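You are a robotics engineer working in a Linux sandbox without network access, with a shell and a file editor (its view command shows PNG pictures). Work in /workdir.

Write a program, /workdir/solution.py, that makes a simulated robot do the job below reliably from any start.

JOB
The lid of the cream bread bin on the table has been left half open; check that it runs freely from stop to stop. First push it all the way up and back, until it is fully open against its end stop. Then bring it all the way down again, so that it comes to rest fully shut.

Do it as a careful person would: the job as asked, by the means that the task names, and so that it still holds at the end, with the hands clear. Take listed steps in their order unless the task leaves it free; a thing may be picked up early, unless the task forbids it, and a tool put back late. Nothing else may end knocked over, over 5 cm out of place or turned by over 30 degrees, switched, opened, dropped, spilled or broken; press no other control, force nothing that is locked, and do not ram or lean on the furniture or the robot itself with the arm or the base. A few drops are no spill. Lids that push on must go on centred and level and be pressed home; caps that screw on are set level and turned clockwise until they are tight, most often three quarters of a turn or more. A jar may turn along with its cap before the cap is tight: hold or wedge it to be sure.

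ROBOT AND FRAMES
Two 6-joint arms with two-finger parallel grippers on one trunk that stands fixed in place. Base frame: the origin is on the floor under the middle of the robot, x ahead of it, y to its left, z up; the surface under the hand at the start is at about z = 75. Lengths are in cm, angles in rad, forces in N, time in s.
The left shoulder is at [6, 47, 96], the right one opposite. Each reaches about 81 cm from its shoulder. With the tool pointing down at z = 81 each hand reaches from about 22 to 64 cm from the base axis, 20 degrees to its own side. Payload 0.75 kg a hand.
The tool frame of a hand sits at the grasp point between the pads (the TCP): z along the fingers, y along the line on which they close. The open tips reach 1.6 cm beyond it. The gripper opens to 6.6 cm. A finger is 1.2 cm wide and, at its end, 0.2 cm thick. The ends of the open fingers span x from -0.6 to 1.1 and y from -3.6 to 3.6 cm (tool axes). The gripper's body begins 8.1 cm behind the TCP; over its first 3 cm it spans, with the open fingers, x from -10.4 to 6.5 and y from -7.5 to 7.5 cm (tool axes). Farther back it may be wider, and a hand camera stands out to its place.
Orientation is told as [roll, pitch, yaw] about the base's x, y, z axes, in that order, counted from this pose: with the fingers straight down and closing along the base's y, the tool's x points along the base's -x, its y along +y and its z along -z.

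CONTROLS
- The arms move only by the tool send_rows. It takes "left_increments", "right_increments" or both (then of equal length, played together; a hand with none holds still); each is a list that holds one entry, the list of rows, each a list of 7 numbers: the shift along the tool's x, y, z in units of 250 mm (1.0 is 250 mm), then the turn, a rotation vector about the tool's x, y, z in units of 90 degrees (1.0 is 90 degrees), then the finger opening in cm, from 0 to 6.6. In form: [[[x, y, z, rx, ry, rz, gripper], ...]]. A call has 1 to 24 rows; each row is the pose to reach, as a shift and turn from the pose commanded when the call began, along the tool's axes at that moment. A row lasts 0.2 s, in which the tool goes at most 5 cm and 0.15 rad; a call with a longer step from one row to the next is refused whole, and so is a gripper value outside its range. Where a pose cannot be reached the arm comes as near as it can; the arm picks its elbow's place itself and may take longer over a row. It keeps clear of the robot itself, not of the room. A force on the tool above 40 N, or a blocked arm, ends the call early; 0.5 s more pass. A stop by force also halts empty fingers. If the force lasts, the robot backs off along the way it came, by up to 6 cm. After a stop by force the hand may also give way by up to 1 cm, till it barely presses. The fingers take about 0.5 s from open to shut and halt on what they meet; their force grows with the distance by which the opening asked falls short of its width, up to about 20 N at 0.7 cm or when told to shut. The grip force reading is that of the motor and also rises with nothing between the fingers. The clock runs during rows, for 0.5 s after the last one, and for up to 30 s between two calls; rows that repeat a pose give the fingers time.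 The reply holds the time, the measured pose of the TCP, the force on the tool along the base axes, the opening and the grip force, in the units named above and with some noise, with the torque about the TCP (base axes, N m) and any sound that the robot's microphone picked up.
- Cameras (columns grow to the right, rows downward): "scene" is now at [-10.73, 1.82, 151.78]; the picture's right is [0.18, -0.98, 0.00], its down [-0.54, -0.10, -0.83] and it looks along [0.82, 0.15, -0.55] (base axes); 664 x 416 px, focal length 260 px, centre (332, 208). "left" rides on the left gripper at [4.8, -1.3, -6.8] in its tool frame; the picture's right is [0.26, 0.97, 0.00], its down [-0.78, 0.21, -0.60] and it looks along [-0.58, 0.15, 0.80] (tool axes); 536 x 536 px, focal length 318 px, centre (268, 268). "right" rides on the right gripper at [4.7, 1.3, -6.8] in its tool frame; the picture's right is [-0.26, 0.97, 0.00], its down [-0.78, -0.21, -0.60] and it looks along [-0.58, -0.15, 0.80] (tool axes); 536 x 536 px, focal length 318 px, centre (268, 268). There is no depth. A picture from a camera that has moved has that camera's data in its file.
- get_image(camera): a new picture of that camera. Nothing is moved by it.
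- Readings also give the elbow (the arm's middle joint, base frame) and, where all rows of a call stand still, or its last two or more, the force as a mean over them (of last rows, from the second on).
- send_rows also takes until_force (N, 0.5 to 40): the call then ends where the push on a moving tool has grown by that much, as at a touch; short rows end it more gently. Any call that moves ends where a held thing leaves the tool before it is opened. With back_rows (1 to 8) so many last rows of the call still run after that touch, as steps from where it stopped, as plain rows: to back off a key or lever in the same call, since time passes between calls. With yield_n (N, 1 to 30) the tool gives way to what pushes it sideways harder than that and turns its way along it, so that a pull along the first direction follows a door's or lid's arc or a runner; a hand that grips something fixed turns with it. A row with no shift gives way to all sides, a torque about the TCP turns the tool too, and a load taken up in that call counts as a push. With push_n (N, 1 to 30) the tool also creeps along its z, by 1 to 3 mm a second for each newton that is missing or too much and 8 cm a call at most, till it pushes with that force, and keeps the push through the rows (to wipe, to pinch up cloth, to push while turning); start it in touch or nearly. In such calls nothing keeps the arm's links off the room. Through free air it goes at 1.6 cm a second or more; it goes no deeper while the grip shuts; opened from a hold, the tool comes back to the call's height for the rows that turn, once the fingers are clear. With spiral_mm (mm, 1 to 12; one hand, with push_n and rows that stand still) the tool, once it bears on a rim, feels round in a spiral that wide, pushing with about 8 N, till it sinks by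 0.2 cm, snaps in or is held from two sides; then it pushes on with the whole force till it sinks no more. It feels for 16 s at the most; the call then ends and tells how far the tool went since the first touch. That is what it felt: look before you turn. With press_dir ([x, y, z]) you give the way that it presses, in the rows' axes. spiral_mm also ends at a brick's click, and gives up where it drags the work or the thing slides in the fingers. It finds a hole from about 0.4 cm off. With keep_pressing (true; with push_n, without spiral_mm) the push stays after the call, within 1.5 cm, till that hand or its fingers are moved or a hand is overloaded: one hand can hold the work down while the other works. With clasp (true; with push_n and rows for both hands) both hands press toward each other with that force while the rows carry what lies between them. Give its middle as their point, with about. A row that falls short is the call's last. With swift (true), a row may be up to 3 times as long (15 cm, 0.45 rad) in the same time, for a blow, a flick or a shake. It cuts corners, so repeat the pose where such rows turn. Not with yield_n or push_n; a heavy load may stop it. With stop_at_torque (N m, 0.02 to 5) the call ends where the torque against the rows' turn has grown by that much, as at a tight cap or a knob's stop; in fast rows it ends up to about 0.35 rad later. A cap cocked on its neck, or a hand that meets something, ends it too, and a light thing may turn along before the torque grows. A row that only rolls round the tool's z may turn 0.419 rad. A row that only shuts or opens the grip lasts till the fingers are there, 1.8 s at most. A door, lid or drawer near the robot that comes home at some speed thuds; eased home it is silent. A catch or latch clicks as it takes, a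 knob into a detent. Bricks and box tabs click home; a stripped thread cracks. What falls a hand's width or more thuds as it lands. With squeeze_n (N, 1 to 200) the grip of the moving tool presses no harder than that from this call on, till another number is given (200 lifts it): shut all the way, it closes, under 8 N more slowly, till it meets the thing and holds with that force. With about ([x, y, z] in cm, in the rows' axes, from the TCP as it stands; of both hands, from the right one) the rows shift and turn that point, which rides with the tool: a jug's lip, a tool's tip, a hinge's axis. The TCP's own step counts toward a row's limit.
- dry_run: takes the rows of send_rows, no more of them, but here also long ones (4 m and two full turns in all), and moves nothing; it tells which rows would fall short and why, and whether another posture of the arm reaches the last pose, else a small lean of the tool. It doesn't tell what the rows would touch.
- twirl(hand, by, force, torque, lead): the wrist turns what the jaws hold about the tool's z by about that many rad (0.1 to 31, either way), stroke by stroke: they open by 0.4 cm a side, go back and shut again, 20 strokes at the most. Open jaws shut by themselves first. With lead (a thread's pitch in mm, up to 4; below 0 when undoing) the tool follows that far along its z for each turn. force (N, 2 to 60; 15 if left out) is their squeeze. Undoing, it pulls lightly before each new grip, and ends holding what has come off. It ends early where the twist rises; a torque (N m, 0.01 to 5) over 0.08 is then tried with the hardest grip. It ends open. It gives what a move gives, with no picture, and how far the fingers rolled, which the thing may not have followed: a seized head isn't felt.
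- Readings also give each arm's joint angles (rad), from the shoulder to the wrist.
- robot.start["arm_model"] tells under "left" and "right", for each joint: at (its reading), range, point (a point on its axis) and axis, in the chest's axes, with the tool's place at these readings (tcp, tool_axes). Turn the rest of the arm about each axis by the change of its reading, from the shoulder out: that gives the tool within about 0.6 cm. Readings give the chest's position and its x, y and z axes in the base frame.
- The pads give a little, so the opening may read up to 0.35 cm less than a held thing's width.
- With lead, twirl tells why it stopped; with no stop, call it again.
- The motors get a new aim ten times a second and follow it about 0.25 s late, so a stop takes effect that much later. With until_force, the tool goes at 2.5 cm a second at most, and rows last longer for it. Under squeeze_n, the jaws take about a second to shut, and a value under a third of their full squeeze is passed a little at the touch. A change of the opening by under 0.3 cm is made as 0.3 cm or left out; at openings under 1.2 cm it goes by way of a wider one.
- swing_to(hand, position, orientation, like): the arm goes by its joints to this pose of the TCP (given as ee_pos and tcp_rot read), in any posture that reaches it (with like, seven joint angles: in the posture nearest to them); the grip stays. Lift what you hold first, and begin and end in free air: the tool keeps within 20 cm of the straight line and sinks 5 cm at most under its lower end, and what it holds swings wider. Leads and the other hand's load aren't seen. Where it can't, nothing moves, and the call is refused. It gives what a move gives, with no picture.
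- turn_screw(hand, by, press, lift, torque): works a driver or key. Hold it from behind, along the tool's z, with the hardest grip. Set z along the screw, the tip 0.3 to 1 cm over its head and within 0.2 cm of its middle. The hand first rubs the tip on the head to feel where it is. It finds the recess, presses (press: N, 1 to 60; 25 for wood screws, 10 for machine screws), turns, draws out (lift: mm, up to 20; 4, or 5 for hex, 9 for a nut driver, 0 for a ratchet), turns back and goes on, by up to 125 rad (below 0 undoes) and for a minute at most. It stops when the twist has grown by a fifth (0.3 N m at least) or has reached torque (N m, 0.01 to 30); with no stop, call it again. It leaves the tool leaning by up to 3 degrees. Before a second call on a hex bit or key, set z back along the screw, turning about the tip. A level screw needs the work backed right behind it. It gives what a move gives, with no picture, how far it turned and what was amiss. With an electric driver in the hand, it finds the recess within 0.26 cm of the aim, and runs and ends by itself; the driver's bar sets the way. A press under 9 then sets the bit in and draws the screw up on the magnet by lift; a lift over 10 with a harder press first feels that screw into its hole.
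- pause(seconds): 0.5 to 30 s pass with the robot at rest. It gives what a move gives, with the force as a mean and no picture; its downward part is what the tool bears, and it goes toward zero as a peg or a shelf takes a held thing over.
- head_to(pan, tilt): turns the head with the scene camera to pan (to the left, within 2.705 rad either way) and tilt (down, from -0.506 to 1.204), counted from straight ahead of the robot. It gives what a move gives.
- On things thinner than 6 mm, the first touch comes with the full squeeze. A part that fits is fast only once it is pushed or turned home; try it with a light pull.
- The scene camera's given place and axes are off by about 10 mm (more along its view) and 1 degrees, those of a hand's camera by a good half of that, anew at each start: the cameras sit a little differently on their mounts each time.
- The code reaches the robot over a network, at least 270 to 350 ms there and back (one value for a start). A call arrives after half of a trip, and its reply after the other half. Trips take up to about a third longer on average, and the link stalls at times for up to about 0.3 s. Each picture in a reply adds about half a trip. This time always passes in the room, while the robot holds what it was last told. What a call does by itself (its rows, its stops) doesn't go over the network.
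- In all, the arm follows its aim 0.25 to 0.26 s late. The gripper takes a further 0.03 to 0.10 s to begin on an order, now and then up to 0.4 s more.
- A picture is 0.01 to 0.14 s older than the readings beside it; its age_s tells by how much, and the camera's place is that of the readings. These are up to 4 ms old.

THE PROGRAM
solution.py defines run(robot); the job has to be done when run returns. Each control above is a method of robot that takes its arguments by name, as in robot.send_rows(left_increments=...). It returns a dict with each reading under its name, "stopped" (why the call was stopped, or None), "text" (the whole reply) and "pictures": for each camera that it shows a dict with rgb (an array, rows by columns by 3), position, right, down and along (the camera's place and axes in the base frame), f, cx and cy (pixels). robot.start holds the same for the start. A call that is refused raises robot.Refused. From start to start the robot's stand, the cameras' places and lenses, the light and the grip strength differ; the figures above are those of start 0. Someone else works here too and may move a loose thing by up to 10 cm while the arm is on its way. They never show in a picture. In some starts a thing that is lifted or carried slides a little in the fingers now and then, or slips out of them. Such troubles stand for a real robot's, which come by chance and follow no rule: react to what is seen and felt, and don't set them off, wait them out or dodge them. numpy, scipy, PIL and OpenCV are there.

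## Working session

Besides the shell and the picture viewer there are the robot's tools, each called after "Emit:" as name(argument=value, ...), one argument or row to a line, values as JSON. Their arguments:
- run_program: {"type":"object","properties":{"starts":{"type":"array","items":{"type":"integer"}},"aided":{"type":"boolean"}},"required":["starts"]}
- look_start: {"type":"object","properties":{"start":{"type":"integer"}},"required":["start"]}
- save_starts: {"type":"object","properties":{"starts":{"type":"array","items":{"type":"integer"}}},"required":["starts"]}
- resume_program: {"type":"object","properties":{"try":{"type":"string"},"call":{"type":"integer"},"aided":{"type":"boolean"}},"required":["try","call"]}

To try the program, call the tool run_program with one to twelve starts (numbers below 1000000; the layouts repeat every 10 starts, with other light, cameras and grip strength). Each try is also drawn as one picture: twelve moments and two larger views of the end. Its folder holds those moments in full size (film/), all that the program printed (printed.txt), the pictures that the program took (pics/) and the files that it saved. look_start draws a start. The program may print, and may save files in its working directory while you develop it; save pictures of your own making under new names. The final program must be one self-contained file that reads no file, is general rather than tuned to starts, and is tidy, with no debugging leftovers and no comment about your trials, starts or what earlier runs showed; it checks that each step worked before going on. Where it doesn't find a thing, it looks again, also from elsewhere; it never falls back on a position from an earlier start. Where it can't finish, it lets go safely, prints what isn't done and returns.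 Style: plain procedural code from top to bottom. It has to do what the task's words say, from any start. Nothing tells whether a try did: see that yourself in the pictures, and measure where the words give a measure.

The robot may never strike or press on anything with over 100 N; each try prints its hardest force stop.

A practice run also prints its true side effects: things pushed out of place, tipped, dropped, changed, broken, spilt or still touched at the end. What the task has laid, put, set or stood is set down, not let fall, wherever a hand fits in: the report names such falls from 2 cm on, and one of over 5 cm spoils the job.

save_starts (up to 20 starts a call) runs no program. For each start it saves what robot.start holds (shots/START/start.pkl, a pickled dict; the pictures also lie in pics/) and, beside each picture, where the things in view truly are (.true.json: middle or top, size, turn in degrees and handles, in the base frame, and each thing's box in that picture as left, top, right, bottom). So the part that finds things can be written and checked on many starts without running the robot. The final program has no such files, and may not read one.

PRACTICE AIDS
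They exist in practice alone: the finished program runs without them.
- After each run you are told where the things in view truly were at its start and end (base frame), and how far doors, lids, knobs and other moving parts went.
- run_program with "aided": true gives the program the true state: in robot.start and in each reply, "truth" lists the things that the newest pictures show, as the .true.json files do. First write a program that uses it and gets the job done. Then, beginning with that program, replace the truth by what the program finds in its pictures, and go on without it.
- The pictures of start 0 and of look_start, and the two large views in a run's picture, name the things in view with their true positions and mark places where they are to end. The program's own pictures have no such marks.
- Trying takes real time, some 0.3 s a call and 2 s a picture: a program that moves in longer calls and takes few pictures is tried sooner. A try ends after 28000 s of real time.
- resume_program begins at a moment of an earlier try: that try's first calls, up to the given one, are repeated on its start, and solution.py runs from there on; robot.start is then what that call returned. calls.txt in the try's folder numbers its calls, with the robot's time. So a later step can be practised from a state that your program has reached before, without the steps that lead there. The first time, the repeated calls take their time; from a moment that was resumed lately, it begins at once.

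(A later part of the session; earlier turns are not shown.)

```bash
cd /workdir && cat solution.py
```

```text
"""Rolls the lid of a bread bin up to its open stop, then down until it rests shut."""
import cv2
import numpy as np
from scipy.spatial.transform import Rotation

X, Y, Z = np.eye(3)

# The bin in its own frame: origin on the lid's axis, X to the back, Y along the axis, Z up.
# Lengths are in cm; angles are in degrees, those of parts of the lid counted from its lower edge.
AXIS_HEIGHT = 1.0
LID_RADIUS, LID_HALF_WIDTH = 16.95, 17.93
RIM_Y, RIM_TUBE = 18.57, 0.4
FLOOR_EDGE = np.array([-16.69, 0, -0.7])
BACK_EDGE = np.array([8.98, 0, 17.36])
SEAM, SEAM_HALF_WIDTH = np.array([0.47, 0, 17.16]), 0.49
BAR_RADIUS, BAR_ANGLE, BAR_TUBE = 20.6, 12.1, 0.38
LETTER_ANGLES = (31.4, 38.3)
SHUT, OPEN = 0.0, 78.0
STOP_TOLERANCE = 1.5

# A pose of the bin is [x, y, z, yaw, lid angle] and the three angles by which the camera is off.
YAW, LID = 3, 4
SCENE_SPREAD = np.array([2, 2, 1.2, 4, 6, 1, 1, 1.0])
HAND_SPREAD = np.array([2.5, 2.5, 1.5, 1.5, 2, 4, 4, 4])
MIN_BODY_SHARE, MIN_LID_SCORE = 0.55, 14

# The robot.
TABLE_Z = 75.0
SIDES = {"left": 1, "right": -1}
FINGERS_DOWN = np.diag([-1.0, 1, -1])
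JOINTS = [0, 1, 3, 4, 5, 6]
JOINT_FRICTION = np.array([0.007, 0.012, 0.011, 0, 0, 0])
ELBOW_UP_POSTURE = np.array([0.9, 0.3, 1.8, -0.9, 0.55, 0.0])
TIP_CORNERS_MIDDLE, TIP_CORNERS_APART = np.array([0.9, 0, 1.8]), 6.7
WIDE, AROUND_BAR = 6.6, 3.6
ATTEMPTS = 5
NOTES = []; np.set_printoptions(precision=2, suppress=True, linewidth=200)  # DEV


# ---------------------------------------------------------------- the bin's outline in a picture

def radial(angle):
    """Unit vector(s) from the lid's axis, at an angle above the front."""
    angle = np.radians(angle)
    return np.stack([-np.cos(angle), 0 * angle, np.sin(angle)], -1)


def unit(vectors):
    return vectors / np.linalg.norm(vectors, axis=-1, keepdims=True)


def outline(lid, eye):
    """Points on the edges seen from eye, each with the step in (grey, cream) expected across it."""
    parts = []

    def add(points, along, across, step, on_lid=False):
        count = len(points)
        parts.append((points, np.broadcast_to(along, (count, 3)), np.broadcast_to(across, (count, 3)),
                      np.tile(step, (count, 1)), np.full(count, on_lid)))

    def span(half_width, count):
        return np.linspace(-half_width, half_width, count)[:, None] * Y

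    add(span(17, 35) + FLOOR_EDGE, Y, X, [0, 20])
    add(span(17, 35) + BACK_EDGE, Y, -X, [2, 15])
    if lid > 6:
        add(span(17, 35) + LID_RADIUS * radial(lid - 0.2), Y, radial(lid + 90), [6, -20], True)
    bar = BAR_RADIUS * radial(lid + BAR_ANGLE)
    beside_bar = unit(np.cross(Y, bar - eye))
    arc = np.arange(3, 90, 3.5)
    arc = arc[radial(arc) @ eye > 20]
    covered = arc[arc > lid + 3]
    for sign, letters in zip((-1, 1), lid + np.array(LETTER_ANGLES)):
        add(span(17, 18) + SEAM + sign * SEAM_HALF_WIDTH * X, Y, sign * X, [15, 0])
        add(span(4.5, 15) + bar + sign * BAR_TUBE * beside_bar, Y, sign * beside_bar, [0, 20], True)
        if letters < 85:
            add(span(2.4, 12) + LID_RADIUS * radial(letters), Y, sign * radial(letters + 90), [12, 0], True)
        if sign * eye[1] < LID_HALF_WIDTH:
            add(LID_RADIUS * radial(covered) + sign * LID_HALF_WIDTH * Y, radial(covered + 90), -sign * Y, [6, 0])
            rim = LID_RADIUS * radial(arc) + sign * RIM_Y * Y
            outward = unit(np.cross(radial(arc + 90), eye - rim))
            outward *= np.sign(sign * outward[:, 1:2])
            add(rim + RIM_TUBE * outward, radial(arc + 90), outward, [6, 0])
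    edges = dict(zip(("points", "along", "across", "step", "on_lid"), map(np.concatenate, zip(*parts))))
    return {**edges, "lid": lid}


def make_view(picture, anchor=None, shift=0):
    """A picture as grey and cream channels with its camera, whose error of angle turns about anchor."""
    smooth = cv2.GaussianBlur(picture["rgb"].astype(np.float32), (0, 0), 0.7)
    grey = smooth.mean(2)
    cream = (smooth[..., :2].mean(2) - smooth[..., 2]) / (grey + 30)
    place = np.array(picture["position"]) + shift
    return {"image": np.dstack([grey / 255, cream]), "place": place, "anchor": place if anchor is None else anchor,
            "axes": np.array([picture["right"], picture["down"], picture["along"]]),
            "f": picture["f"], "centre": np.array([picture["cx"], picture["cy"]]) - 0.5}


def bin_to_camera(view, poses):
    """The turns and shifts that take the bin's frame to the camera's, one for each pose."""
    axes = view["axes"] @ Rotation.from_rotvec(-poses[:, 5:], degrees=True).as_matrix()
    shifts = np.einsum("kij,kj->ki", axes, poses[:, :3] - view["anchor"])
    shifts -= view["axes"] @ (view["place"] - view["anchor"])
    return axes @ Rotation.from_euler("z", poses[:, [YAW]], degrees=True).as_matrix(), shifts


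def eye_in_bin(view, pose):
    turns, shifts = bin_to_camera(view, pose[None])
    return -turns[0].T @ shifts[0]


def project(view, poses, edges, offset=0):
    """The pixels of the edges' points, moved by offset, for each pose."""
    turns, shifts = bin_to_camera(view, poses)
    rolls = Rotation.from_euler("y", poses[:, [LID]] - edges["lid"], degrees=True).as_matrix()
    points = edges["points"] + offset
    points = np.where(edges["on_lid"][:, None], points @ rolls.transpose(0, 2, 1), points)
    points = points @ turns.transpose(0, 2, 1) + shifts[:, None]
    return points[..., :2] / np.maximum(points[..., 2:], 1) * view["f"] + view["centre"]


def sample(image, pixels):
    values = cv2.remap(image, pixels.reshape(len(pixels), -1, 2).astype(np.float32), None, cv2.INTER_LINEAR,
                       borderMode=cv2.BORDER_CONSTANT, borderValue=(np.nan, np.nan))
    return values.reshape(pixels.shape)


def contrast(view, poses, edges, gap):
    """For each pose and point, from -1 to 1, how well the picture changes as expected over gap cm to either side."""
    distance = np.linalg.norm(poses[:, :3].mean(0) - view["place"])
    image = cv2.GaussianBlur(view["image"], (0, 0), 0.5 * gap * view["f"] / distance)
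    before, behind = (sample(image, project(view, poses, edges, sign * gap * edges["across"])) for sign in (-1, 1))
    return np.tanh(np.nan_to_num(((behind - before) * edges["step"]).sum(-1)) / 2)


def match_edges(view, pose, edges, reach):
    """Seeks each edge within reach pixels: its pixel and normal, and whether it is found and in the picture."""
    pixels, ahead, beside = (project(view, pose[None], edges, 0.1 * way)[0]
                             for way in (0, edges["along"], edges["across"]))
    tangents = unit(ahead - pixels)
    normals = tangents[:, ::-1] * [1, -1]
    normals *= np.sign(((beside - pixels) * normals).sum(1))[:, None]
    offsets = np.arange(-reach - 1, reach + 1.01, 0.25)
    patches = (pixels[:, None, None] + offsets[:, None, None] * normals[:, None, None]
               + np.arange(-2, 3)[:, None] * tangents[:, None, None])
    profiles = (sample(view["image"], patches).mean(2) * edges["step"][:, None]).sum(-1)
    slopes = profiles[:, 8:] - profiles[:, :-8]
    in_picture = np.isfinite(slopes).all(1)
    slopes = np.nan_to_num(slopes)
    peak, height = slopes.argmax(1), slopes.max(1)
    weights = np.clip(slopes - 0.7 * height[:, None], 0, None) * (abs(np.arange(slopes.shape[1]) - peak[:, None]) <= 6)
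    offset = weights @ offsets[4:-4] / np.maximum(weights.sum(1), 1e-9)
    found = in_picture & (height > 0.2) & (peak > 0) & (peak < slopes.shape[1] - 1)
    return pixels + offset[:, None] * normals, normals, found, in_picture


def fit_bin(view, guess, spread):
    """The pose near guess that best lays the outline on the picture, and a score for its lid: 0 if it fits badly."""
    random = np.random.default_rng(0)
    pose, covariance = guess, np.diag((1.3 * spread) ** 2)
    for gap in (2.2, 1.2, 0.7, 0.4):
        edges = outline(pose[LID], eye_in_bin(view, pose))
        for _ in range(3):
            poses = random.multivariate_normal(pose, covariance, 1000)
            scores = contrast(view, poses, edges, gap).sum(1) - 0.5 * (((poses - guess) / spread) ** 2).sum(1)
            best = poses[np.argsort(-scores)[:50]]
            pose, covariance = best.mean(0), 0.3 * covariance + 0.9 * np.cov(best.T)
    for reach in (6, 4, 3, 2):
        edges = outline(pose[LID], eye_in_bin(view, pose))
        pixels, normals, found, in_picture = match_edges(view, pose, edges, reach)
        for _ in range(6):
            nudged = pose + 1e-3 * np.vstack([np.zeros(8), np.eye(8)])
            misses = ((project(view, nudged, edges) - pixels) * normals).sum(-1)
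            miss, slope = misses[0], (misses[1:] - misses[0]) / 1e-3
            weighted = slope * found / (2 + 2 * (3 * miss / reach) ** 2) ** 2
            pose = pose - np.linalg.solve(weighted @ slope.T + np.diag(spread ** -2),
                                          weighted @ miss + (pose - guess) / spread ** 2)
    body = ~edges["on_lid"]
    body_share = (body & found & (abs(miss) < 1)).sum() / max((body & in_picture).sum(), 0.6 * body.sum())
    lid_score = contrast(view, pose[None], edges, 0.5)[0] @ edges["on_lid"]
    good = body_share > MIN_BODY_SHARE and lid_score > MIN_LID_SCORE and SHUT - 4 < pose[LID] < OPEN + 5
    NOTES.append("%.1f:%.2f/%.0f" % (pose[LID], body_share, lid_score))  # DEV
    return pose, lid_score * good


def fit_any_lid(view, guess, spread):
    """The bin's pose near guess with the lid at whatever angle; None if nothing fits."""
    fits = [fit_bin(view, np.r_[guess[:LID], lid, 0, 0, 0], spread) for lid in np.linspace(SHUT, OPEN, 7)]
    print("  fit", *NOTES[-7:])  # DEV
    pose, score = max(fits, key=lambda fit: fit[1])
    return pose if score else None


def search_table(view, spread):
    """The bin's pose, wherever it stands in front of the robot; None if the view doesn't show it."""
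    grid = np.meshgrid(np.arange(40, 80, 1.5), np.arange(-45, 46, 1.5), TABLE_Z + AXIS_HEIGHT,
                       np.arange(-24, 25, 8), OPEN / 2, 0, 0, 0)
    poses = np.stack(grid, -1).reshape(-1, 8)
    edges = outline(OPEN / 2, (view["place"] - poses[:, :3].mean(0)) * [1, 0, 1])
    scores = contrast(view, poses, edges, 1.2) @ ~edges["on_lid"]
    for _ in range(3):
        guess = poses[scores.argmax()]
        pose = fit_any_lid(view, guess, spread)
        if pose is not None:
            return pose
        scores[np.linalg.norm(poses[:, :2] - guess[:2], axis=1) < 4] = -np.inf
    return None


def camera_shift(pictures, tcp, axes):
    """How far the hand camera sits from its given place, from the dark fingertips that all its pictures share."""
    grey = cv2.GaussianBlur(np.max([picture["rgb"].mean(2) for picture in pictures], 0), (0, 0), 1)
    height, width = grey.shape
    level = 0.6 * np.median(grey[height // 5:height // 2, 2 * width // 5:3 * width // 5])
    dark = cv2.morphologyEx((grey < level).astype(np.uint8), cv2.MORPH_OPEN, np.ones((5, 5)))
    _, labels, stats, _ = cv2.connectedComponentsWithStats(dark)
    rows, columns = np.nonzero((labels > 0) & (stats[labels, cv2.CC_STAT_AREA] > 5000))
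    if not len(rows):
        return np.zeros(3)
    view = make_view(pictures[-1])
    rays = []
    for side in (-1, 1):
        corner = np.argmin(np.where(side * (columns - width / 2) > 0, 3 * rows + 2 * side * columns, np.inf))
        rays.append(np.r_[([columns[corner], rows[corner]] - view["centre"]) / view["f"], 1] @ view["axes"])
    depths = np.linalg.lstsq(np.c_[-rays[0], rays[1]], TIP_CORNERS_APART * axes[:, 1], rcond=None)[0]
    corners = view["place"] + depths[:, None] * rays
    shift = tcp + axes @ TIP_CORNERS_MIDDLE - corners.mean(0)
    mismatch = np.linalg.norm(corners[1] - corners[0] - TIP_CORNERS_APART * axes[:, 1])
    print("  shift", (axes.T @ shift).round(2), round(mismatch, 2))  # DEV
    return shift if mismatch < 0.5 and np.linalg.norm(shift) < 5 else np.zeros(3)


# ---------------------------------------------------------------- the arm

def kinematics(robot, hand, angles):
    """The TCP, the tool's axes and the Jacobian at these angles of the six joints."""
    model = robot.start["arm_model"][hand]
    turn, shift = np.transpose(robot.start["chest axes"]), np.array(robot.start["chest position"])
    spins, points = [], []
    for joint, angle in zip(JOINTS, angles):
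        axis, point = unit(np.array(model["axis"][joint])), np.array(model["point"][joint])
        spins.append(turn @ axis)
        points.append(shift + turn @ point)
        turn = turn @ Rotation.from_rotvec(axis * (angle - model["at"][joint])).as_matrix()
        shift = points[-1] - turn @ point
    tcp = shift + turn @ model["tcp"]
    return tcp, turn @ np.transpose(model["tool_axes"]), np.c_[np.cross(spins, tcp - points), spins].T


def solve_posture(robot, hand, point, axes):
    """Joint angles for a pose of the tool, and their margin (rad) from limits and straight joints."""
    angles = ELBOW_UP_POSTURE
    for _ in range(40):
        tcp, now, jacobian = kinematics(robot, hand, angles)
        error = np.r_[point - tcp, Rotation.from_matrix(axes @ now.T).as_rotvec()]
        if abs(error).max() < 0.005:
            low, high = np.array(robot.start["arm_model"][hand]["range"])[JOINTS].T
            return angles, min(*(angles - low), *(high - angles), angles[2] - 0.45, abs(angles[4]))
        step = np.linalg.lstsq(jacobian, error, rcond=None)[0]
        angles = angles + step / max(1, abs(step).max() / 0.25)
    return angles, -np.inf


def tool_axes(hand, pitch, lean, yaw):
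    """Fingers pitched down towards the bin, leaning along the bar away from their shoulder, closing across it."""
    forward, inward = -radial(pitch), -SIDES[hand] * Y
    cos, sin = np.cos(np.radians(lean)), np.sin(np.radians(lean))
    z, x = cos * forward + sin * inward, sin * forward - cos * inward
    return Rotation.from_euler("z", yaw, degrees=True).as_matrix() @ np.c_[x, np.cross(z, x), z]


def grip_point(arm, pose, lid, back=0.0):
    """Where the TCP holds the bar with the lid at an angle, or back cm short of it."""
    on_bar = BAR_RADIUS * radial(lid + BAR_ANGLE) + 1.5 * SIDES[arm["hand"]] * Y
    return pose[:3] + Rotation.from_euler("z", pose[YAW], degrees=True).apply(on_bar) - back * arm["axes"][:, 2]


def choose_arm(robot, pose):
    """The hand and the fixed tool axes that follow the whole arc most comfortably; None if none reaches."""
    best, best_rating = None, -np.inf
    for hand in SIDES:
        for pitch in (46, 42, 38, 34):
            for lean in (12, 18, 24, 30):
                arm = {"hand": hand, "axes": tool_axes(hand, pitch, lean, pose[YAW]), "slack": np.zeros(6)}
                points = [grip_point(arm, pose, lid) for lid in np.linspace(OPEN + 4, SHUT - 4, 5)]
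                margin = min(solve_posture(robot, hand, point, arm["axes"])[1] for point in points)
                rating = min(margin, 0.45) + 0.003 * (pitch - lean + SIDES[hand] * pose[1])
                if margin > 0.05 and rating > best_rating:
                    best, best_rating = arm, rating
                    note = hand, pitch, lean, margin  # DEV
    print("  arm", best and note)  # DEV
    return best


def swing(robot, arm, point):
    """Swings the hand through free air to point, into the posture that the arc needs."""
    posture = np.zeros(7)
    posture[JOINTS] = solve_posture(robot, arm["hand"], point, arm["axes"])[0]
    angles = Rotation.from_matrix(arm["axes"] @ FINGERS_DOWN).as_euler("xyz")
    reply = robot.swing_to(hand=arm["hand"], position=point.tolist(), orientation=angles.tolist(),
                           like=posture.tolist())
    return take_readings(arm, reply) and np.linalg.norm(arm["tcp"] - point) < 4


def take_readings(arm, reply):
    """Notes the arm's readings; False if the move was stopped."""
    for key, name in (("tcp", "ee_pos"), ("turn", "tcp_rot"), ("joints", "joint angles"),
                      ("force", "contact_force"), ("width", "grip_width")):
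        arm[key] = np.array(reply[f"{arm['hand']}_{name}"])
    trace(arm, reply)  # DEV
    return not reply["stopped"]


def send_shifts(robot, arm, shifts, opening, take_up=np.zeros(6)):
    """Shifts the tool row by row (base axes, cm), with a further shift and turn take_up in every row."""
    rows = [np.r_[(shift + take_up[:3]) @ arm["axes"] / 25, take_up[3:] @ arm["axes"] / (np.pi / 2), opening].tolist()
            for shift in shifts]
    return take_readings(arm, robot.send_rows(**{arm["hand"] + "_increments": [rows]}))


def step_along(robot, arm, shifts, opening):
    """Like send_shifts, but first takes up the friction of each joint that has to turn back."""
    jacobian = kinematics(robot, arm["hand"], arm["joints"][JOINTS])[2]
    turns = np.linalg.lstsq(jacobian, np.r_[shifts[-1], 0, 0, 0], rcond=None)[0]
    before, arm["slack"] = arm["slack"], np.clip(arm["slack"] + turns / 0.004, -1, 1)
    return send_shifts(robot, arm, shifts, opening, jacobian @ (JOINT_FRICTION * (arm["slack"] - before)))


def move_to(robot, arm, point, opening, tolerance=0.7):
    """Moves the TCP straight to point and corrects what it trails by; False if it doesn't get there."""
    for _ in range(4):
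        way = point - arm["tcp"]
        count = int(np.clip(np.linalg.norm(way) / 1.2 + 1, 2, 24))
        if not step_along(robot, arm, np.linspace(0, way, count + 1)[1:], opening):
            return False
        if np.linalg.norm(point - arm["tcp"]) < tolerance:
            return True
    return np.linalg.norm(point - arm["tcp"]) < tolerance + 0.5


def set_fingers(robot, arm, opening):
    return send_shifts(robot, arm, np.zeros((3, 3)), opening)


def holds_bar(arm):
    return 0.08 < arm["width"] < 1.4


def park(robot, hand):
    """Takes the hand high and to its own side, clear of the table and out of the head's view."""
    robot.swing_to(hand=hand, position=[26, 40 * SIDES[hand], TABLE_Z + 37], orientation=[0, 0, 0])


# ---------------------------------------------------------------- the steps of the job

def take_picture(robot, camera):
    return robot.get_image(camera=camera)["pictures"][camera]


def find_bin(robot):
    """Looks for the bin with the head turned several ways, then from either hand; None if it isn't found."""
    for pan, tilt in ((0, 0.8), (-0.4, 0.7), (0.4, 0.7)):
        robot.head_to(pan=pan, tilt=tilt)
        pose = search_table(make_view(take_picture(robot, "scene")), SCENE_SPREAD)
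        if pose is not None:
            return pose
    for hand, side in SIDES.items():
        arm = {"hand": hand, "axes": tool_axes(hand, 60, 12, 0)}
        if swing(robot, arm, np.array([28, 18 * side, TABLE_Z + 40])):
            view = make_view(take_picture(robot, hand), arm["tcp"])
            pose = search_table(view, np.maximum(SCENE_SPREAD, HAND_SPREAD))
        park(robot, hand)
        if pose is not None:
            return pose
    return None


def take_handle(robot, arm, pose):
    """Closes in on the bar under the hand camera and grips it. The bin's pose as the arm reads it, or None."""
    hand = arm["hand"]
    pose = np.r_[pose[:LID + 1], 0, 0, 0]
    watched = np.clip(pose[LID], 30, 45)
    pictures = [take_picture(robot, hand)]
    if not swing(robot, arm, grip_point(arm, pose, watched, 18)):
        return None
    for back in (18, 12, 8):
        if not move_to(robot, arm, grip_point(arm, pose, watched, back), WIDE, 1.5):
            return None
        pictures.append(take_picture(robot, hand))
        axes = Rotation.from_euler("xyz", arm["turn"]).as_matrix() @ FINGERS_DOWN
        view = make_view(pictures[-1], arm["tcp"], camera_shift(pictures, arm["tcp"], axes))
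        before, (pose, score) = pose, fit_bin(view, pose, HAND_SPREAD)
        print("  hand fit", back, pose.round(2), NOTES[-1])  # DEV
        if not score:
            return None
    if np.linalg.norm(pose[:3] - before[:3]) > 2:
        return None
    for back in (6, 2.5, 0):
        if not move_to(robot, arm, grip_point(arm, pose, pose[LID], back), AROUND_BAR, 0.3):
            return None
    return pose if set_fingers(robot, arm, 0) and holds_bar(arm) else None


def roll(robot, arm, pose, degrees):
    """Rolls the held lid on by so many degrees and notes its angle in pose. False if the hand has lost it."""
    points = grip_point(arm, pose, pose[LID] + np.linspace(0, degrees, 4))
    moved = step_along(robot, arm, points[1:] - points[0], 0)
    angles = np.arange(SHUT - 15, OPEN + 15, 0.1)
    gaps = np.linalg.norm(grip_point(arm, pose, angles) - arm["tcp"], axis=1)
    pose[LID] = angles[gaps.argmin()]
    print("  lid %.1f gap %.2f" % (angles[gaps.argmin()], gaps.min()), end="")  # DEV
    return moved and holds_bar(arm) and gaps.min() < 2.5


def roll_to(robot, arm, pose, goal):
    """Rolls the held lid to about this angle. False if it doesn't follow."""
    way = np.sign(goal - pose[LID])
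    for _ in range(30):
        if way * (goal - pose[LID]) < 1:
            return True
        if not roll(robot, arm, pose, np.clip(goal - pose[LID], -4, 4)):
            return False
    return False


def roll_to_stop(robot, arm, pose, stop):
    """Takes the held lid along its arc, then feels for the stop degree by degree. True once it has borne on it."""
    way, overrun = (1, 5) if stop == OPEN else (-1, 10)
    # The joints' friction shows in the force, so it has to settle in a run-up before the feeling begins.
    if way * (stop - pose[LID]) < 12 and not roll_to(robot, arm, pose, stop - 14 * way):
        return False
    if not roll_to(robot, arm, pose, stop - 6 * way):
        return False
    forward = way * unit(grip_point(arm, pose, stop + 1) - grip_point(arm, pose, stop))
    pushes = [-arm["force"] @ forward]
    for _ in range(round(way * (stop - pose[LID])) + overrun):
        if not roll(robot, arm, pose, way):
            return False
        pushes.append(-arm["force"] @ forward)
        print(" push %.1f" % pushes[-1], end="")  # DEV
        if len(pushes) > 4 and min(pushes[-2:]) - np.median(pushes[-5:-2]) > 3:
            return send_shifts(robot, arm, [-0.7 * forward], 0)
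    return False


def let_go(robot, arm):
    """Opens the fingers, draws them straight off the bar and takes the hand up and away."""
    start = arm["tcp"]
    set_fingers(robot, arm, AROUND_BAR)
    for back in (1, 3, 8):
        move_to(robot, arm, start - back * arm["axes"][:, 2], AROUND_BAR, 1.0)
    move_to(robot, arm, np.r_[arm["tcp"][:2], max(arm["tcp"][2], TABLE_Z + 28)], WIDE, 3.0)
    park(robot, arm["hand"])


def run(robot):
    for hand in SIDES:
        park(robot, hand)
    opened = False
    for attempt in range(ATTEMPTS + 1):
        seen = find_bin(robot)
        if seen is None:
            break
        print(f"The lid stands at {seen[LID]:.0f} degrees.")
        if opened and seen[LID] < SHUT + STOP_TOLERANCE:
            print("Done: the lid ran up to its open stop and back, and rests shut.")
            return
        opened = opened or seen[LID] > OPEN - STOP_TOLERANCE
        arm = choose_arm(robot, seen)
        if arm is None or attempt == ATTEMPTS:
            break
        pose = take_handle(robot, arm, seen)
        if pose is not None and not opened:
            roll_to_stop(robot, arm, pose, OPEN)
            check = fit_any_lid(make_view(take_picture(robot, "scene")), seen, SCENE_SPREAD / 2)
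            opened = check is not None and check[LID] > OPEN - STOP_TOLERANCE
        if pose is not None and opened and holds_bar(arm):
            # A light load from above keeps the loose bin from being drawn along.
            send_shifts(robot, arm, [-0.4 * Z], 0)
            roll_to_stop(robot, arm, pose, SHUT)
        let_go(robot, arm)
    print("Not done: the lid was not seen " + ("shut." if opened else "at its open stop, and has not been shut."))


def trace(arm, reply):  # DEV
    d = {t["name"]: t for t in reply.get("truth", [])}  # DEV
    l, b = d.get("bread bin lid", {}), d.get("bread bin", {})  # DEV
    print("   t %.0f" % reply["t"], "tcp", arm["tcp"], "F", arm["force"], "w", arm["width"], arm.get("slack", np.zeros(3))[:3].round(1), reply["stopped"] or "", "REACH" if "reach" in reply["text"] else "", "|", l.get("now"), l.get("handles") and (arm["tcp"] - l["handles"][0]).round(1), l.get("pivot"), b.get("yaw"), b.get("tilt"))  # DEV
```

```bash
cd /workdir && cat dev/sm.py && python dev/sm.py 006
```

```text
import sys,glob,re
for d in sorted(glob.glob('/workdir/runs/%s_start*'%sys.argv[1])):
    t=open(d+'/printed.txt').read(); print('=====',d.split('/')[-1])
    for l in t.split('\n'):
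        if re.match(r'\s*(lid|t) ',l):
            m=re.match(r'\s*(?:lid (\S+) gap (\S+))?(?: push (\S+))?\s+t (\d+) tcp (\[.*?\]) F (\[.*?\]) w (\S+) (\[.*?\])(.*?)\| (.*)',l)
            if len(sys.argv)>2 or not m: print(l[:210])
            elif m.group(9).strip(): print(l[:210])
        else: print(l[:210])
    print('push',' '.join('%s:%s'%(a,b) for a,b in re.findall(r'lid (\S+) gap \S+ push (\S+)',t)))
    print('maxgap',max(map(float,re.findall(r'gap (\d+\.\d+)',t)),default=0),'w',min(map(float,re.findall(r' w (\S+)',t))))
    pv=re.findall(r'(\[\d+\.\d, -?\d+\.\d, \d+\.\d\]) (\S+) (\S+)',t); o=[]
    for p in pv:
        if not o or o[-1]!=p: o.append(p)
    if o: print('pivot',o[0],o[-1],'maxz',max(eval(p[0])[2] for p in o),'tilt',set(p[2] for p in o))
===== 006_start20
  fit -2.0:0.79/13 34.6:0.81/63 34.7:0.81/64 34.7:0.81/64 34.8:0.81/64 70.5:0.78/13 70.8:0.78/13
The lid stands at 35 degrees.
  arm ('right', 46, 12, np.float64(0.45228152113805675))
  shift [-0.19 -0.6  -0.13] 0.12
  hand fit 18 [59.56 -9.78 75.97  0.4  34.9  -0.66  0.39 -0.21] 34.9:0.95/63
  shift [-0.22 -0.62 -0.2 ] 0.1
  hand fit 12 [59.42 -9.7  76.05  0.39 34.8  -0.57  0.16 -0.29] 34.8:0.85/64
  shift [-0.24 -0.61 -0.16] 0.11
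  hand fit 8 [59.41 -9.7  76.    0.4  34.76 -0.55  0.04 -0.33] 34.8:0.83/64
  fit -1.9:0.65/5 15.7:0.66/2 28.5:0.65/8 30.0:0.66/12 52.1:0.71/-3 77.4:0.75/30 77.9:0.74/30
  fit -0.1:0.80/27 0.3:0.80/25 33.3:0.78/5 33.5:0.78/5 71.3:0.74/15 71.4:0.74/15 71.6:0.74/15
The lid stands at -0 degrees.
Done: the lid ran up to its open stop and back, and rests shut.

push 73.3:16.6 74.1:15.9 74.9:16.5 76.0:17.1 77.3:16.7 78.1:17.0 78.8:22.4 79.8:23.9 4.7:5.0 3.8:5.3 2.7:4.7 1.9:4.7 0.6:5.2 -0.3:5.6 -1.5:5.3 -2.4:7.9 -2.4:12.2 -2.7:13.0
maxgap 0.94 w 0.28
pivot ('[59.5, -10.0, 76.0]', '-90.0', '0') ('[59.4, -10.0, 76.0]', '-90.0', '0') maxz 76.1 tilt {'1', '0'}
===== 006_start21
  fit -1.1:0.92/7 34.5:0.95/63 34.6:0.95/63 34.8:0.95/63 34.9:0.95/63 71.4:0.94/6 71.8:0.94/6
The lid stands at 35 degrees.
  arm ('right', 46, 12, np.float64(0.5127952493666512))
  shift [ 2.44 -1.26 -2.51] 1.57
  hand fit 18 [ 53.73 -10.84  76.21   0.4   35.07  -2.12  -1.9    2.16] 35.1:0.88/59
  shift [-0.19  0.07  1.09] 0.11
  hand fit 12 [ 54.47 -10.56  75.57   0.34  34.93  -2.23  -1.93   2.43] 34.9:0.92/64
  shift [-0.21  0.07  1.1 ] 0.1
  hand fit 8 [ 54.51 -10.59  75.57   0.32  34.96  -2.3   -1.77   2.62] 35.0:0.88/63
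  fit -1.1:0.65/5 14.6:0.66/-2 30.1:0.66/8 32.2:0.66/10 63.4:0.68/4 76.4:0.67/17 78.3:0.73/21
  fit -1.3:0.94/27 9.9:0.94/2 25.5:0.94/2 42.2:0.93/4 42.7:0.93/4 80.7:0.92/7 94.3:0.92/26
The lid stands at -1 degrees.
Done: the lid ran up to its open stop and back, and rests shut.

push 72.4:14.3 73.3:14.3 74.5:14.8 75.2:14.3 76.1:14.4 77.1:14.8 78.4:15.6 78.8:23.7 80.1:23.5 5.3:5.9 4.1:5.8 3.2:6.3 2.5:5.8 1.2:7.2 0.6:7.6 0.1:10.9 -0.0:12.3
maxgap 0.38 w 0.49
pivot ('[54.5, -10.0, 76.0]', '-90.0', '0') ('[54.4, -10.0, 76.0]', '-90.0', '0') maxz 76.2 tilt {'1', '0'}
===== 006_start22
  fit -3.3:0.96/15 34.5:0.98/59 34.7:0.98/59 34.8:0.98/59 68.6:0.98/21 68.8:0.98/21 69.0:0.98/21
The lid stands at 35 degrees.
  arm ('right', 34, 18, np.float64(0.3415137272924953))
  shift [-0.04 -0.31  0.9 ] 0.09
  hand fit 18 [63.98 -4.14 75.69  1.23 34.82  1.37 -0.57 -0.38] 34.8:0.93/55
  shift [-0.05 -0.32  0.91] 0.09
  hand fit 12 [63.97 -4.25 75.62  1.26 35.04  1.36 -0.47 -0.44] 35.0:0.81/55
  shift [-0.08 -0.34  0.86] 0.09
  hand fit 8 [64.08 -4.48 75.88  1.29 34.62  1.3  -0.89 -0.43] 34.6:0.69/49
  fit -3.4:0.96/15 34.5:0.98/59 34.7:0.98/59 34.8:0.98/59 68.7:0.98/21 68.9:0.98/21 69.1:0.98/21
The lid stands at 35 degrees.
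  arm ('right', 34, 18, np.float64(0.3402965902512688))
  shift [-0.09 -0.35  0.93] 0.09
  hand fit 18 [64.01 -4.1  75.69  1.22 34.83  1.41 -0.56 -0.36] 34.8:0.91/56
  shift [-0.03 -0.31  0.88] 0.09
  hand fit 12 [63.98 -4.21 75.6   1.24 35.04  1.39 -0.45 -0.4 ] 35.0:0.82/56
  shift [-0.06 -0.32  0.84] 0.09
  hand fit 8 [64.06 -4.49 75.87  1.28 34.58  1.34 -0.88 -0.42] 34.6:0.67/52
  fit -3.0:0.73/5 14.6:0.73/3 27.3:0.72/6 39.3:0.73/12 57.4:0.72/-3 75.6:0.74/20 77.8:0.73/23
  fit -0.9:0.94/30 27.0:0.94/5 27.6:0.94/4 64.2:0.92/22 64.8:0.93/21 65.3:0.93/20 65.8:0.93/19
The lid stands at -1 degrees.
Done: the lid ran up to its open stop and back, and rests shut.

push 72.7:17.9 74.2:18.6 75.1:17.9 75.9:17.6 77.0:18.8 77.9:19.8 79.0:20.0 79.7:26.9 80.9:27.5 5.3:4.4 3.9:6.3 2.8:5.8 2.1:5.6 1.2:6.2 0.3:4.8 -0.6:5.3 -1.8:6.5 -1.8:7.9 -1.9:13.0 -1.9:16.7
maxgap 0.97 w 0.34
pivot ('[64.5, -5.0, 76.0]', '-90.0', '0') ('[64.3, -5.0, 76.0]', '-90.0', '0') maxz 76.2 tilt {'1', '0'}
===== 006_start23
  fit -2.1:0.81/10 34.5:0.84/55 34.6:0.84/54 34.7:0.84/54 34.8:0.84/54 71.4:0.81/12 78.2:0.80/13
The lid stands at 35 degrees.
  arm ('right', 46, 12, np.float64(0.46520120493059813))
  shift [ 2.6  -0.9  -2.32] 2.72
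  hand fit 18 [59.54 -8.78 76.13  0.28 34.74  1.39  0.98 -3.62] 34.7:0.92/64
  shift [ 0.36  0.29 -0.44] 0.08
  hand fit 12 [59.02 -9.17 76.14  0.32 34.73  1.44  0.89 -3.65] 34.7:0.86/63
  shift [ 0.36  0.22 -0.42] 0.08
  hand fit 8 [58.99 -9.22 76.08  0.34 34.82  1.4   0.92 -3.7 ] 34.8:0.82/62
  fit -1.9:0.63/5 15.3:0.64/1 28.7:0.64/8 30.5:0.65/12 52.2:0.70/-4 76.3:0.72/23 77.8:0.71/26
  fit -0.6:0.92/27 11.5:0.92/3 25.7:0.92/1 38.0:0.91/3 64.8:0.88/9 71.5:0.88/7 94.6:0.80/29
The lid stands at -1 degrees.
Done: the lid ran up to its open stop and back, and rests shut.

push 73.1:18.3 74.0:17.3 75.3:18.4 76.2:19.0 76.9:18.8 78.4:19.0 79.1:22.8 79.7:27.3 4.7:6.1 4.2:6.4 2.9:5.4 1.8:6.8 0.5:5.6 -0.4:5.7 -1.6:6.5 -2.5:7.2 -2.5:11.1 -2.7:12.3
maxgap 0.46 w 0.39
pivot ('[59.5, -10.0, 76.0]', '-90.0', '0') ('[59.4, -10.0, 76.0]', '-90.0', '0') maxz 76.1 tilt {'1', '0'}
===== 006_start24
  fit -3.5:0.89/15 34.8:0.93/56 34.8:0.93/56 34.9:0.93/56 65.0:0.92/12 65.4:0.92/12 77.1:0.92/12
The lid stands at 35 degrees.
  arm ('right', 46, 12, np.float64(0.49500708773970964))
  shift [ 2.9  -2.12 -3.73] 1.32
  hand fit 18 [ 54.36 -11.15  74.38   0.44  35.27   1.    -2.98   2.07] 35.3:0.85/58
  shift [ 0.36 -0.72 -0.13] 0.03
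  hand fit 12 [ 55.16 -11.85  75.36   0.51  35.2    0.78  -2.97   2.45] 35.2:0.90/63
  shift [ 0.3  -0.67 -0.02] 0.02
  hand fit 8 [ 55.28 -11.84  75.36   0.49  35.19   0.55  -2.75   2.61] 35.2:0.88/64
  fit -1.3:0.66/7 13.0:0.67/-1 29.5:0.66/7 40.2:0.69/10 59.1:0.73/-0 77.6:0.74/29 78.3:0.76/30
  fit -0.8:0.87/26 27.6:0.87/4 27.8:0.86/4 51.2:0.85/-5 66.4:0.85/15 66.5:0.85/15 66.6:0.84/15
The lid stands at -1 degrees.
Done: the lid ran up to its open stop and back, and rests shut.

push 71.8:13.9 73.2:13.5 74.2:13.7 75.1:13.2 76.3:13.7 77.2:14.0 78.2:14.3 78.4:21.4 79.5:22.2 5.1:6.1 4.2:6.1 3.4:6.2 2.6:6.5 1.7:6.4 1.1:9.0 1.1:14.4 1.2:20.7
maxgap 0.73 w 0.38
pivot ('[54.5, -10.0, 76.0]', '-90.0', '0') ('[53.9, -10.1, 76.0]', '-89.0', '0') maxz 76.2 tilt {'1', '0'}
===== 006_start25
  fit -3.1:0.92/16 34.6:0.99/53 34.7:0.99/53 34.8:0.99/53 35.0:0.99/53 71.9:0.99/15 72.9:0.99/14
The lid stands at 35 degrees.
  arm ('right', 34, 18, np.float64(0.34209881553669597))
  shift [-3.35 -0.32  3.64] 4.48
  hand fit 18 [63.35 -3.34 76.4   1.14 35.38  0.78  2.68 -3.08] 35.4:0.88/63
  shift [0.08 0.33 0.41] 0.0
  hand fit 12 [63.46 -3.28 75.86  1.14 35.41  0.93  2.55 -3.11] 35.4:0.83/63
  shift [0.06 0.34 0.42] 0.0
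  hand fit 8 [63.38 -3.19 75.78  1.15 35.58  1.03  2.5  -3.24] 35.6:0.74/62
  fit -2.7:0.65/7 15.1:0.65/1 27.8:0.66/4 39.6:0.69/8 58.0:0.72/1 65.0:0.76/2 77.9:0.76/22
  fit -1.4:0.93/24 24.1:0.93/4 24.9:0.92/3 41.2:0.92/5 62.9:0.92/9 63.3:0.92/9 79.2:0.92/10
The lid stands at -1 degrees.
Done: the lid ran up to its open stop and back, and rests shut.

push 73.4:17.3 74.6:17.3 75.4:17.2 76.4:18.0 77.4:18.0 78.8:18.5 79.7:19.0 80.5:25.3 81.2:27.4 5.0:5.3 4.1:5.5 3.2:5.0 2.2:5.7 1.0:5.7 0.1:6.3 -0.7:6.5 -0.7:11.0 -0.8:13.6
maxgap 0.58 w 0.43
pivot ('[64.5, -5.0, 76.0]', '-90.0', '0') ('[64.4, -5.0, 76.0]', '-90.0', '0') maxz 76.1 tilt {'1', '0'}
```

```bash
cd /workdir && python dev/sm.py 006 all | awk '/006_start22/,/006_start23/' | head -60
```

```text
===== 006_start22
  fit -3.3:0.96/15 34.5:0.98/59 34.7:0.98/59 34.8:0.98/59 68.6:0.98/21 68.8:0.98/21 69.0:0.98/21
The lid stands at 35 degrees.
  arm ('right', 34, 18, np.float64(0.3415137272924953))
   t 12 tcp [ 37.16 -12.56 100.34] F [0.9 2.  6.7] w 6.59 [0. 0. 0.]   | 35.0 [-13.3  -7.6   9.2] [64.5, -5.0, 76.0] -90.0 0
   t 13 tcp [ 36.7  -11.97  99.76] F [ -4.6 -12.4  -2.1] w 6.59 [ 1.   0.7 -1. ]   | 35.0 [-13.8  -7.    8.7] [64.5, -5.0, 76.0] -90.0 0
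  shift [-0.04 -0.31  0.9 ] 0.09
  hand fit 18 [63.98 -4.14 75.69  1.23 34.82  1.37 -0.57 -0.38] 34.8:0.93/55
   t 16 tcp [ 40.71 -10.4   96.8 ] F [ -8.1 -11.2   1.9] w 6.59 [-1.  1. -1.]   | 35.0 [-9.8 -5.4  5.7] [64.5, -5.0, 76.0] -90.0 0
  shift [-0.05 -0.32  0.91] 0.09
  hand fit 12 [63.97 -4.25 75.62  1.26 35.04  1.36 -0.47 -0.44] 35.0:0.81/55
   t 19 tcp [43.5  -8.72 94.96] F [ -9.1 -10.8   2.2] w 6.59 [-1.  1. -1.]   | 35.0 [-7.  -3.7  3.9] [64.5, -5.0, 76.0] -90.0 0
  shift [-0.08 -0.34  0.86] 0.09
  hand fit 8 [64.08 -4.48 75.88  1.29 34.62  1.3  -0.89 -0.43] 34.6:0.69/49
   t 21 tcp [45.35 -8.04 93.93] F [-10.2 -10.5   3.2] w 3.59 [-1.  1. -1.]   | 35.0 [-5.1 -3.   2.8] [64.5, -5.0, 76.0] -90.0 0
   t 22 tcp [48.25 -7.35 92.33] F [-10.3 -10.1   4. ] w 3.59 [-1.  1. -1.]   | 35.0 [-2.2 -2.3  1.2] [64.5, -5.0, 76.0] -90.0 0
   t 24 tcp [47.68 -6.57 92.19] F [ -8.6 -12.1   2.8] w 3.59 [ 0.8  1.  -1. ]   | 35.0 [-2.8 -1.6  1.1] [64.5, -5.0, 76.0] -90.0 0
   t 25 tcp [48.29 -7.6  91.8 ] F [ 5.3  9.3 -0.4] w 3.59 [-1.  -0.5  1. ]   | 35.0 [-2.2 -2.6  0.7] [64.5, -5.0, 76.0] -90.0 0
   t 26 tcp [47.83 -6.46 92.4 ] F [-3.1 -5.  -5.1] w 3.59 [ 1.  -0.9 -1. ]   | 35.0 [-2.7 -1.5  1.3] [64.5, -5.0, 76.0] -90.0 0
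   t 28 tcp [50.23 -6.74 90.93] F [-11.  -10.8   3.9] w 3.59 [-1.  1. -1.]   | 35.0 [-0.3 -1.7 -0.2] [64.5, -5.0, 76.0] -90.0 0
   t 29 tcp [49.85 -5.8  90.98] F [ -9.8 -12.7   3.4] w 3.59 [ 1.  1. -1.]   | 35.0 [-0.6 -0.8 -0.1] [64.5, -5.0, 76.0] -90.0 0
   t 30 tcp [50.43 -6.88 90.46] F [ 7.3  9.5 -1.6] w 3.59 [-1.  -0.5  1. ]   | 35.0 [-0.1 -1.9 -0.6] [64.5, -5.0, 76.0] -90.0 0
   t 31 tcp [49.66 -5.35 91.26] F [-3.9 -7.2 -3.8] w 3.59 [ 1. -1. -1.]   | 35.0 [-0.8 -0.3  0.2] [64.5, -5.0, 76.0] -90.0 0
   t 33 tcp [49.67 -5.35 91.26] F [-3.6 -5.3 -3.1] w 3.59 [ 1. -1. -1.]   | 35.0 [-0.8 -0.3  0.2] [64.5, -5.0, 76.0] -90.0 0
   t 34 tcp [48.77 -5.85 90.53] F [11.7 12.4 -8.1] w 3.59 [ 1. -1.  1.]   | 35.0 [-1.7 -0.8 -0.6] [64.5, -5.0, 76.0] -90.0 0
   t 35 tcp [48.92 -5.63 92.02] F [ 1.3 -2.1 -8. ] w 3.59 [ 1. -1. -1.]   | 35.0 [-1.6 -0.6  0.9] [64.5, -5.0, 76.0] -90.0 0
   t 37 tcp [47.35 -6.42 92.68] F [11.2 14.2 -5.2] w 3.59 [ 1. -1.  1.]   | 35.0 [-3.1 -1.4  1.6] [64.5, -5.0, 76.0] -90.0 0
   t 38 tcp [43.45 -7.96 95.91] F [11.3 12.7 -4.8] w 3.59 [ 1. -1.  1.]   | 35.0 [-7.  -3.   4.8] [64.5, -5.0, 76.0] -90.0 0
   t 40 tcp [ 43.73  -7.47 103.16] F [ 0.6 -0.1 -8.9] w 6.59 [ 1. -1. -1.]   | 35.0 [-6.8 -2.5 12.1] [64.5, -5.0, 76.0] -90.0 0
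  fit -3.4:0.96/15 34.5:0.98/59 34.7:0.98/59 34.8:0.98/59 68.7:0.98/21 68.9:0.98/21 69.1:0.98/21
The lid stands at 35 degrees.
  arm ('right', 34, 18, np.float64(0.3402965902512688))
   t 51 tcp [ 37.22 -12.53 100.35] F [0.  1.3 6.2] w 6.59 [0. 0. 0.]   | 35.0 [-13.3  -7.5   9.2] [64.5, -5.0, 76.0] -90.0 0
   t 52 tcp [ 36.72 -11.96  99.86] F [ -4.7 -11.4  -1.2] w 6.59 [ 1.   0.5 -1. ]   | 35.0 [-13.8  -7.    8.8] [64.5, -5.0, 76.0] -90.0 0
  shift [-0.09 -0.35  0.93] 0.09
  hand fit 18 [64.01 -4.1  75.69  1.22 34.83  1.41 -0.56 -0.36] 34.8:0.91/56
   t 55 tcp [ 40.86 -10.22  96.78] F [ -8.7 -11.    2. ] w 6.59 [-1.  1. -1.]   | 35.0 [-9.6 -5.2  5.7] [64.5, -5.0, 76.0] -90.0 0
  shift [-0.03 -0.31  0.88] 0.09
  hand fit 12 [63.98 -4.21 75.6   1.24 35.04  1.39 -0.45 -0.4 ] 35.0:0.82/56
   t 58 tcp [43.56 -8.76 95.03] F [ -8.7 -10.6   2.4] w 6.59 [-1.  1. -1.]   | 35.0 [-6.9 -3.8  3.9] [64.5, -5.0, 76.0] -90.0 0
  shift [-0.06 -0.32  0.84] 0.09
  hand fit 8 [64.06 -4.49 75.87  1.28 34.58  1.34 -0.88 -0.42] 34.6:0.67/52
   t 60 tcp [45.34 -8.17 93.84] F [ -9.9 -10.8   3.1] w 3.59 [-1.  1. -1.]   | 35.0 [-5.2 -3.2  2.7] [64.5, -5.0, 76.0] -90.0 0
   t 62 tcp [47.96 -7.23 92.43] F [-10.6 -10.6   3.3] w 3.59 [-1.  1. -1.]   | 35.0 [-2.5 -2.2  1.3] [64.5, -5.0, 76.0] -90.0 0
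   t 63 tcp [49.89 -6.28 90.62] F [-11.7 -10.7   4.6] w 3.59 [-1.  1. -1.]   | 35.0 [-0.6 -1.3 -0.5] [64.5, -5.0, 76.0] -90.0 0
   t 65 tcp [49.97 -6.21 90.66] F [-10.7 -13.6   3.8] w 0.48 [-1.  1. -1.]   | 34.3 [-0.3 -1.2 -0.2] [64.5, -5.0, 76.0] -90.0 0
   t 66 tcp [50.96 -6.18 91.54] F [-16.5 -15.    3.5] w 0.48 [-1.  1. -1.]   | 37.9 [-0.3 -1.2 -0.3] [64.5, -5.0, 76.0] -90.0 0
  lid 37.9 gap 0.19   t 68 tcp [51.96 -6.16 92.34] F [-16.  -14.    3.3] w 0.48 [-1.  1. -1.]   | 41.3 [-0.3 -1.2 -0.2] [64.5, -5.0, 76.0] -90.0 0
  lid 41.5 gap 0.18   t 69 tcp [53.28 -6.15 93.21] F [-15.5 -14.4   4.3] w 0.48 [-1.  1. -1.]   | 45.6 [-0.2 -1.2 -0.2] [64.5, -5.0, 76.0] -90.0 0
  lid 45.9 gap 0.19   t 70 tcp [54.81 -6.1  94.1 ] F [-15.7 -15.6   4.5] w 0.48 [-1.  1. -1.]   | 50.4 [-0.2 -1.1 -0.1] [64.5, -5.0, 76.0] -90.0 0
  lid 50.9 gap 0.17   t 72 tcp [55.98 -6.1  94.69] F [-16.  -14.8   4.2] w 0.46 [-1.  1. -1.]   | 53.9 [-0.1 -1.1 -0.1] [64.5, -5.0, 76.0] -90.0 0
  lid 54.6 gap 0.13   t 73 tcp [57.58 -6.11 95.33] F [-16.2 -17.1   3.7] w 0.46 [-1.  1. -1.]   | 58.4 [-0.  -1.1 -0.1] [64.5, -5.0, 76.0] -90.0 0
  lid 59.4 gap 0.09   t 75 tcp [58.98 -6.11 95.79] F [-15.5 -17.9   2.9] w 0.46 [-1.  1. -1.]   | 62.3 [-0.  -1.1 -0. ] [64.5, -5.0, 76.0] -90.0 0
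  lid 63.5 gap 0.04   t 76 tcp [60.36 -6.12 96.12] F [-17.6 -17.9   3.1] w 0.44 [-1.  1. -1.]   | 66.2 [ 0.1 -1.1  0. ] [64.5, -5.0, 76.0] -90.0 0
  lid 67.4 gap 0.06   t 78 tcp [61.85 -6.13 96.37] F [-18.2 -17.5   3.2] w 0.44 [-1.  1. -1.]   | 70.2 [ 0.1 -1.1 -0. ] [64.5, -5.0, 76.0] -90.0 0
  lid 71.6 gap 0.10   t 79 tcp [62.22 -6.13 96.43] F [-17.5 -17.8   2.2] w 0.44 [-1.  1. -1.]   | 71.3 [ 0.1 -1.1  0. ] [64.5, -5.0, 76.0] -90.0 0
  lid 72.7 gap 0.11 push 17.9   t 81 tcp [62.78 -6.13 96.48] F [-18.2 -18.5   2.4] w 0.42 [-1.  1. -1.]   | 72.7 [ 0.1 -1.1 -0. ] [64.5, -5.0, 76.0] -90.0 0
  lid 74.2 gap 0.13 push 18.6   t 82 tcp [63.08 -6.13 96.51] F [-17.4 -19.2   3.3] w 0.42 [-1.  1. -1.]   | 73.6 [ 0.1 -1.1  0. ] [64.5, -5.0, 76.0] -90.0 0
  lid 75.1 gap 0.14 push 17.9   t 84 tcp [63.38 -6.15 96.54] F [-17.2 -18.4   3.5] w 0.42 [-1.  1. -1.]   | 74.4 [ 0.2 -1.2  0. ] [64.5, -5.0, 76.0] -90.0 0
  lid 75.9 gap 0.17 push 17.6   t 85 tcp [63.77 -6.14 96.57] F [-18.4 -19.1   2.4] w 0.42 [-1.  1. -1.]   | 75.4 [ 0.2 -1.1  0.1] [64.5, -5.0, 76.0] -90.0 0
```

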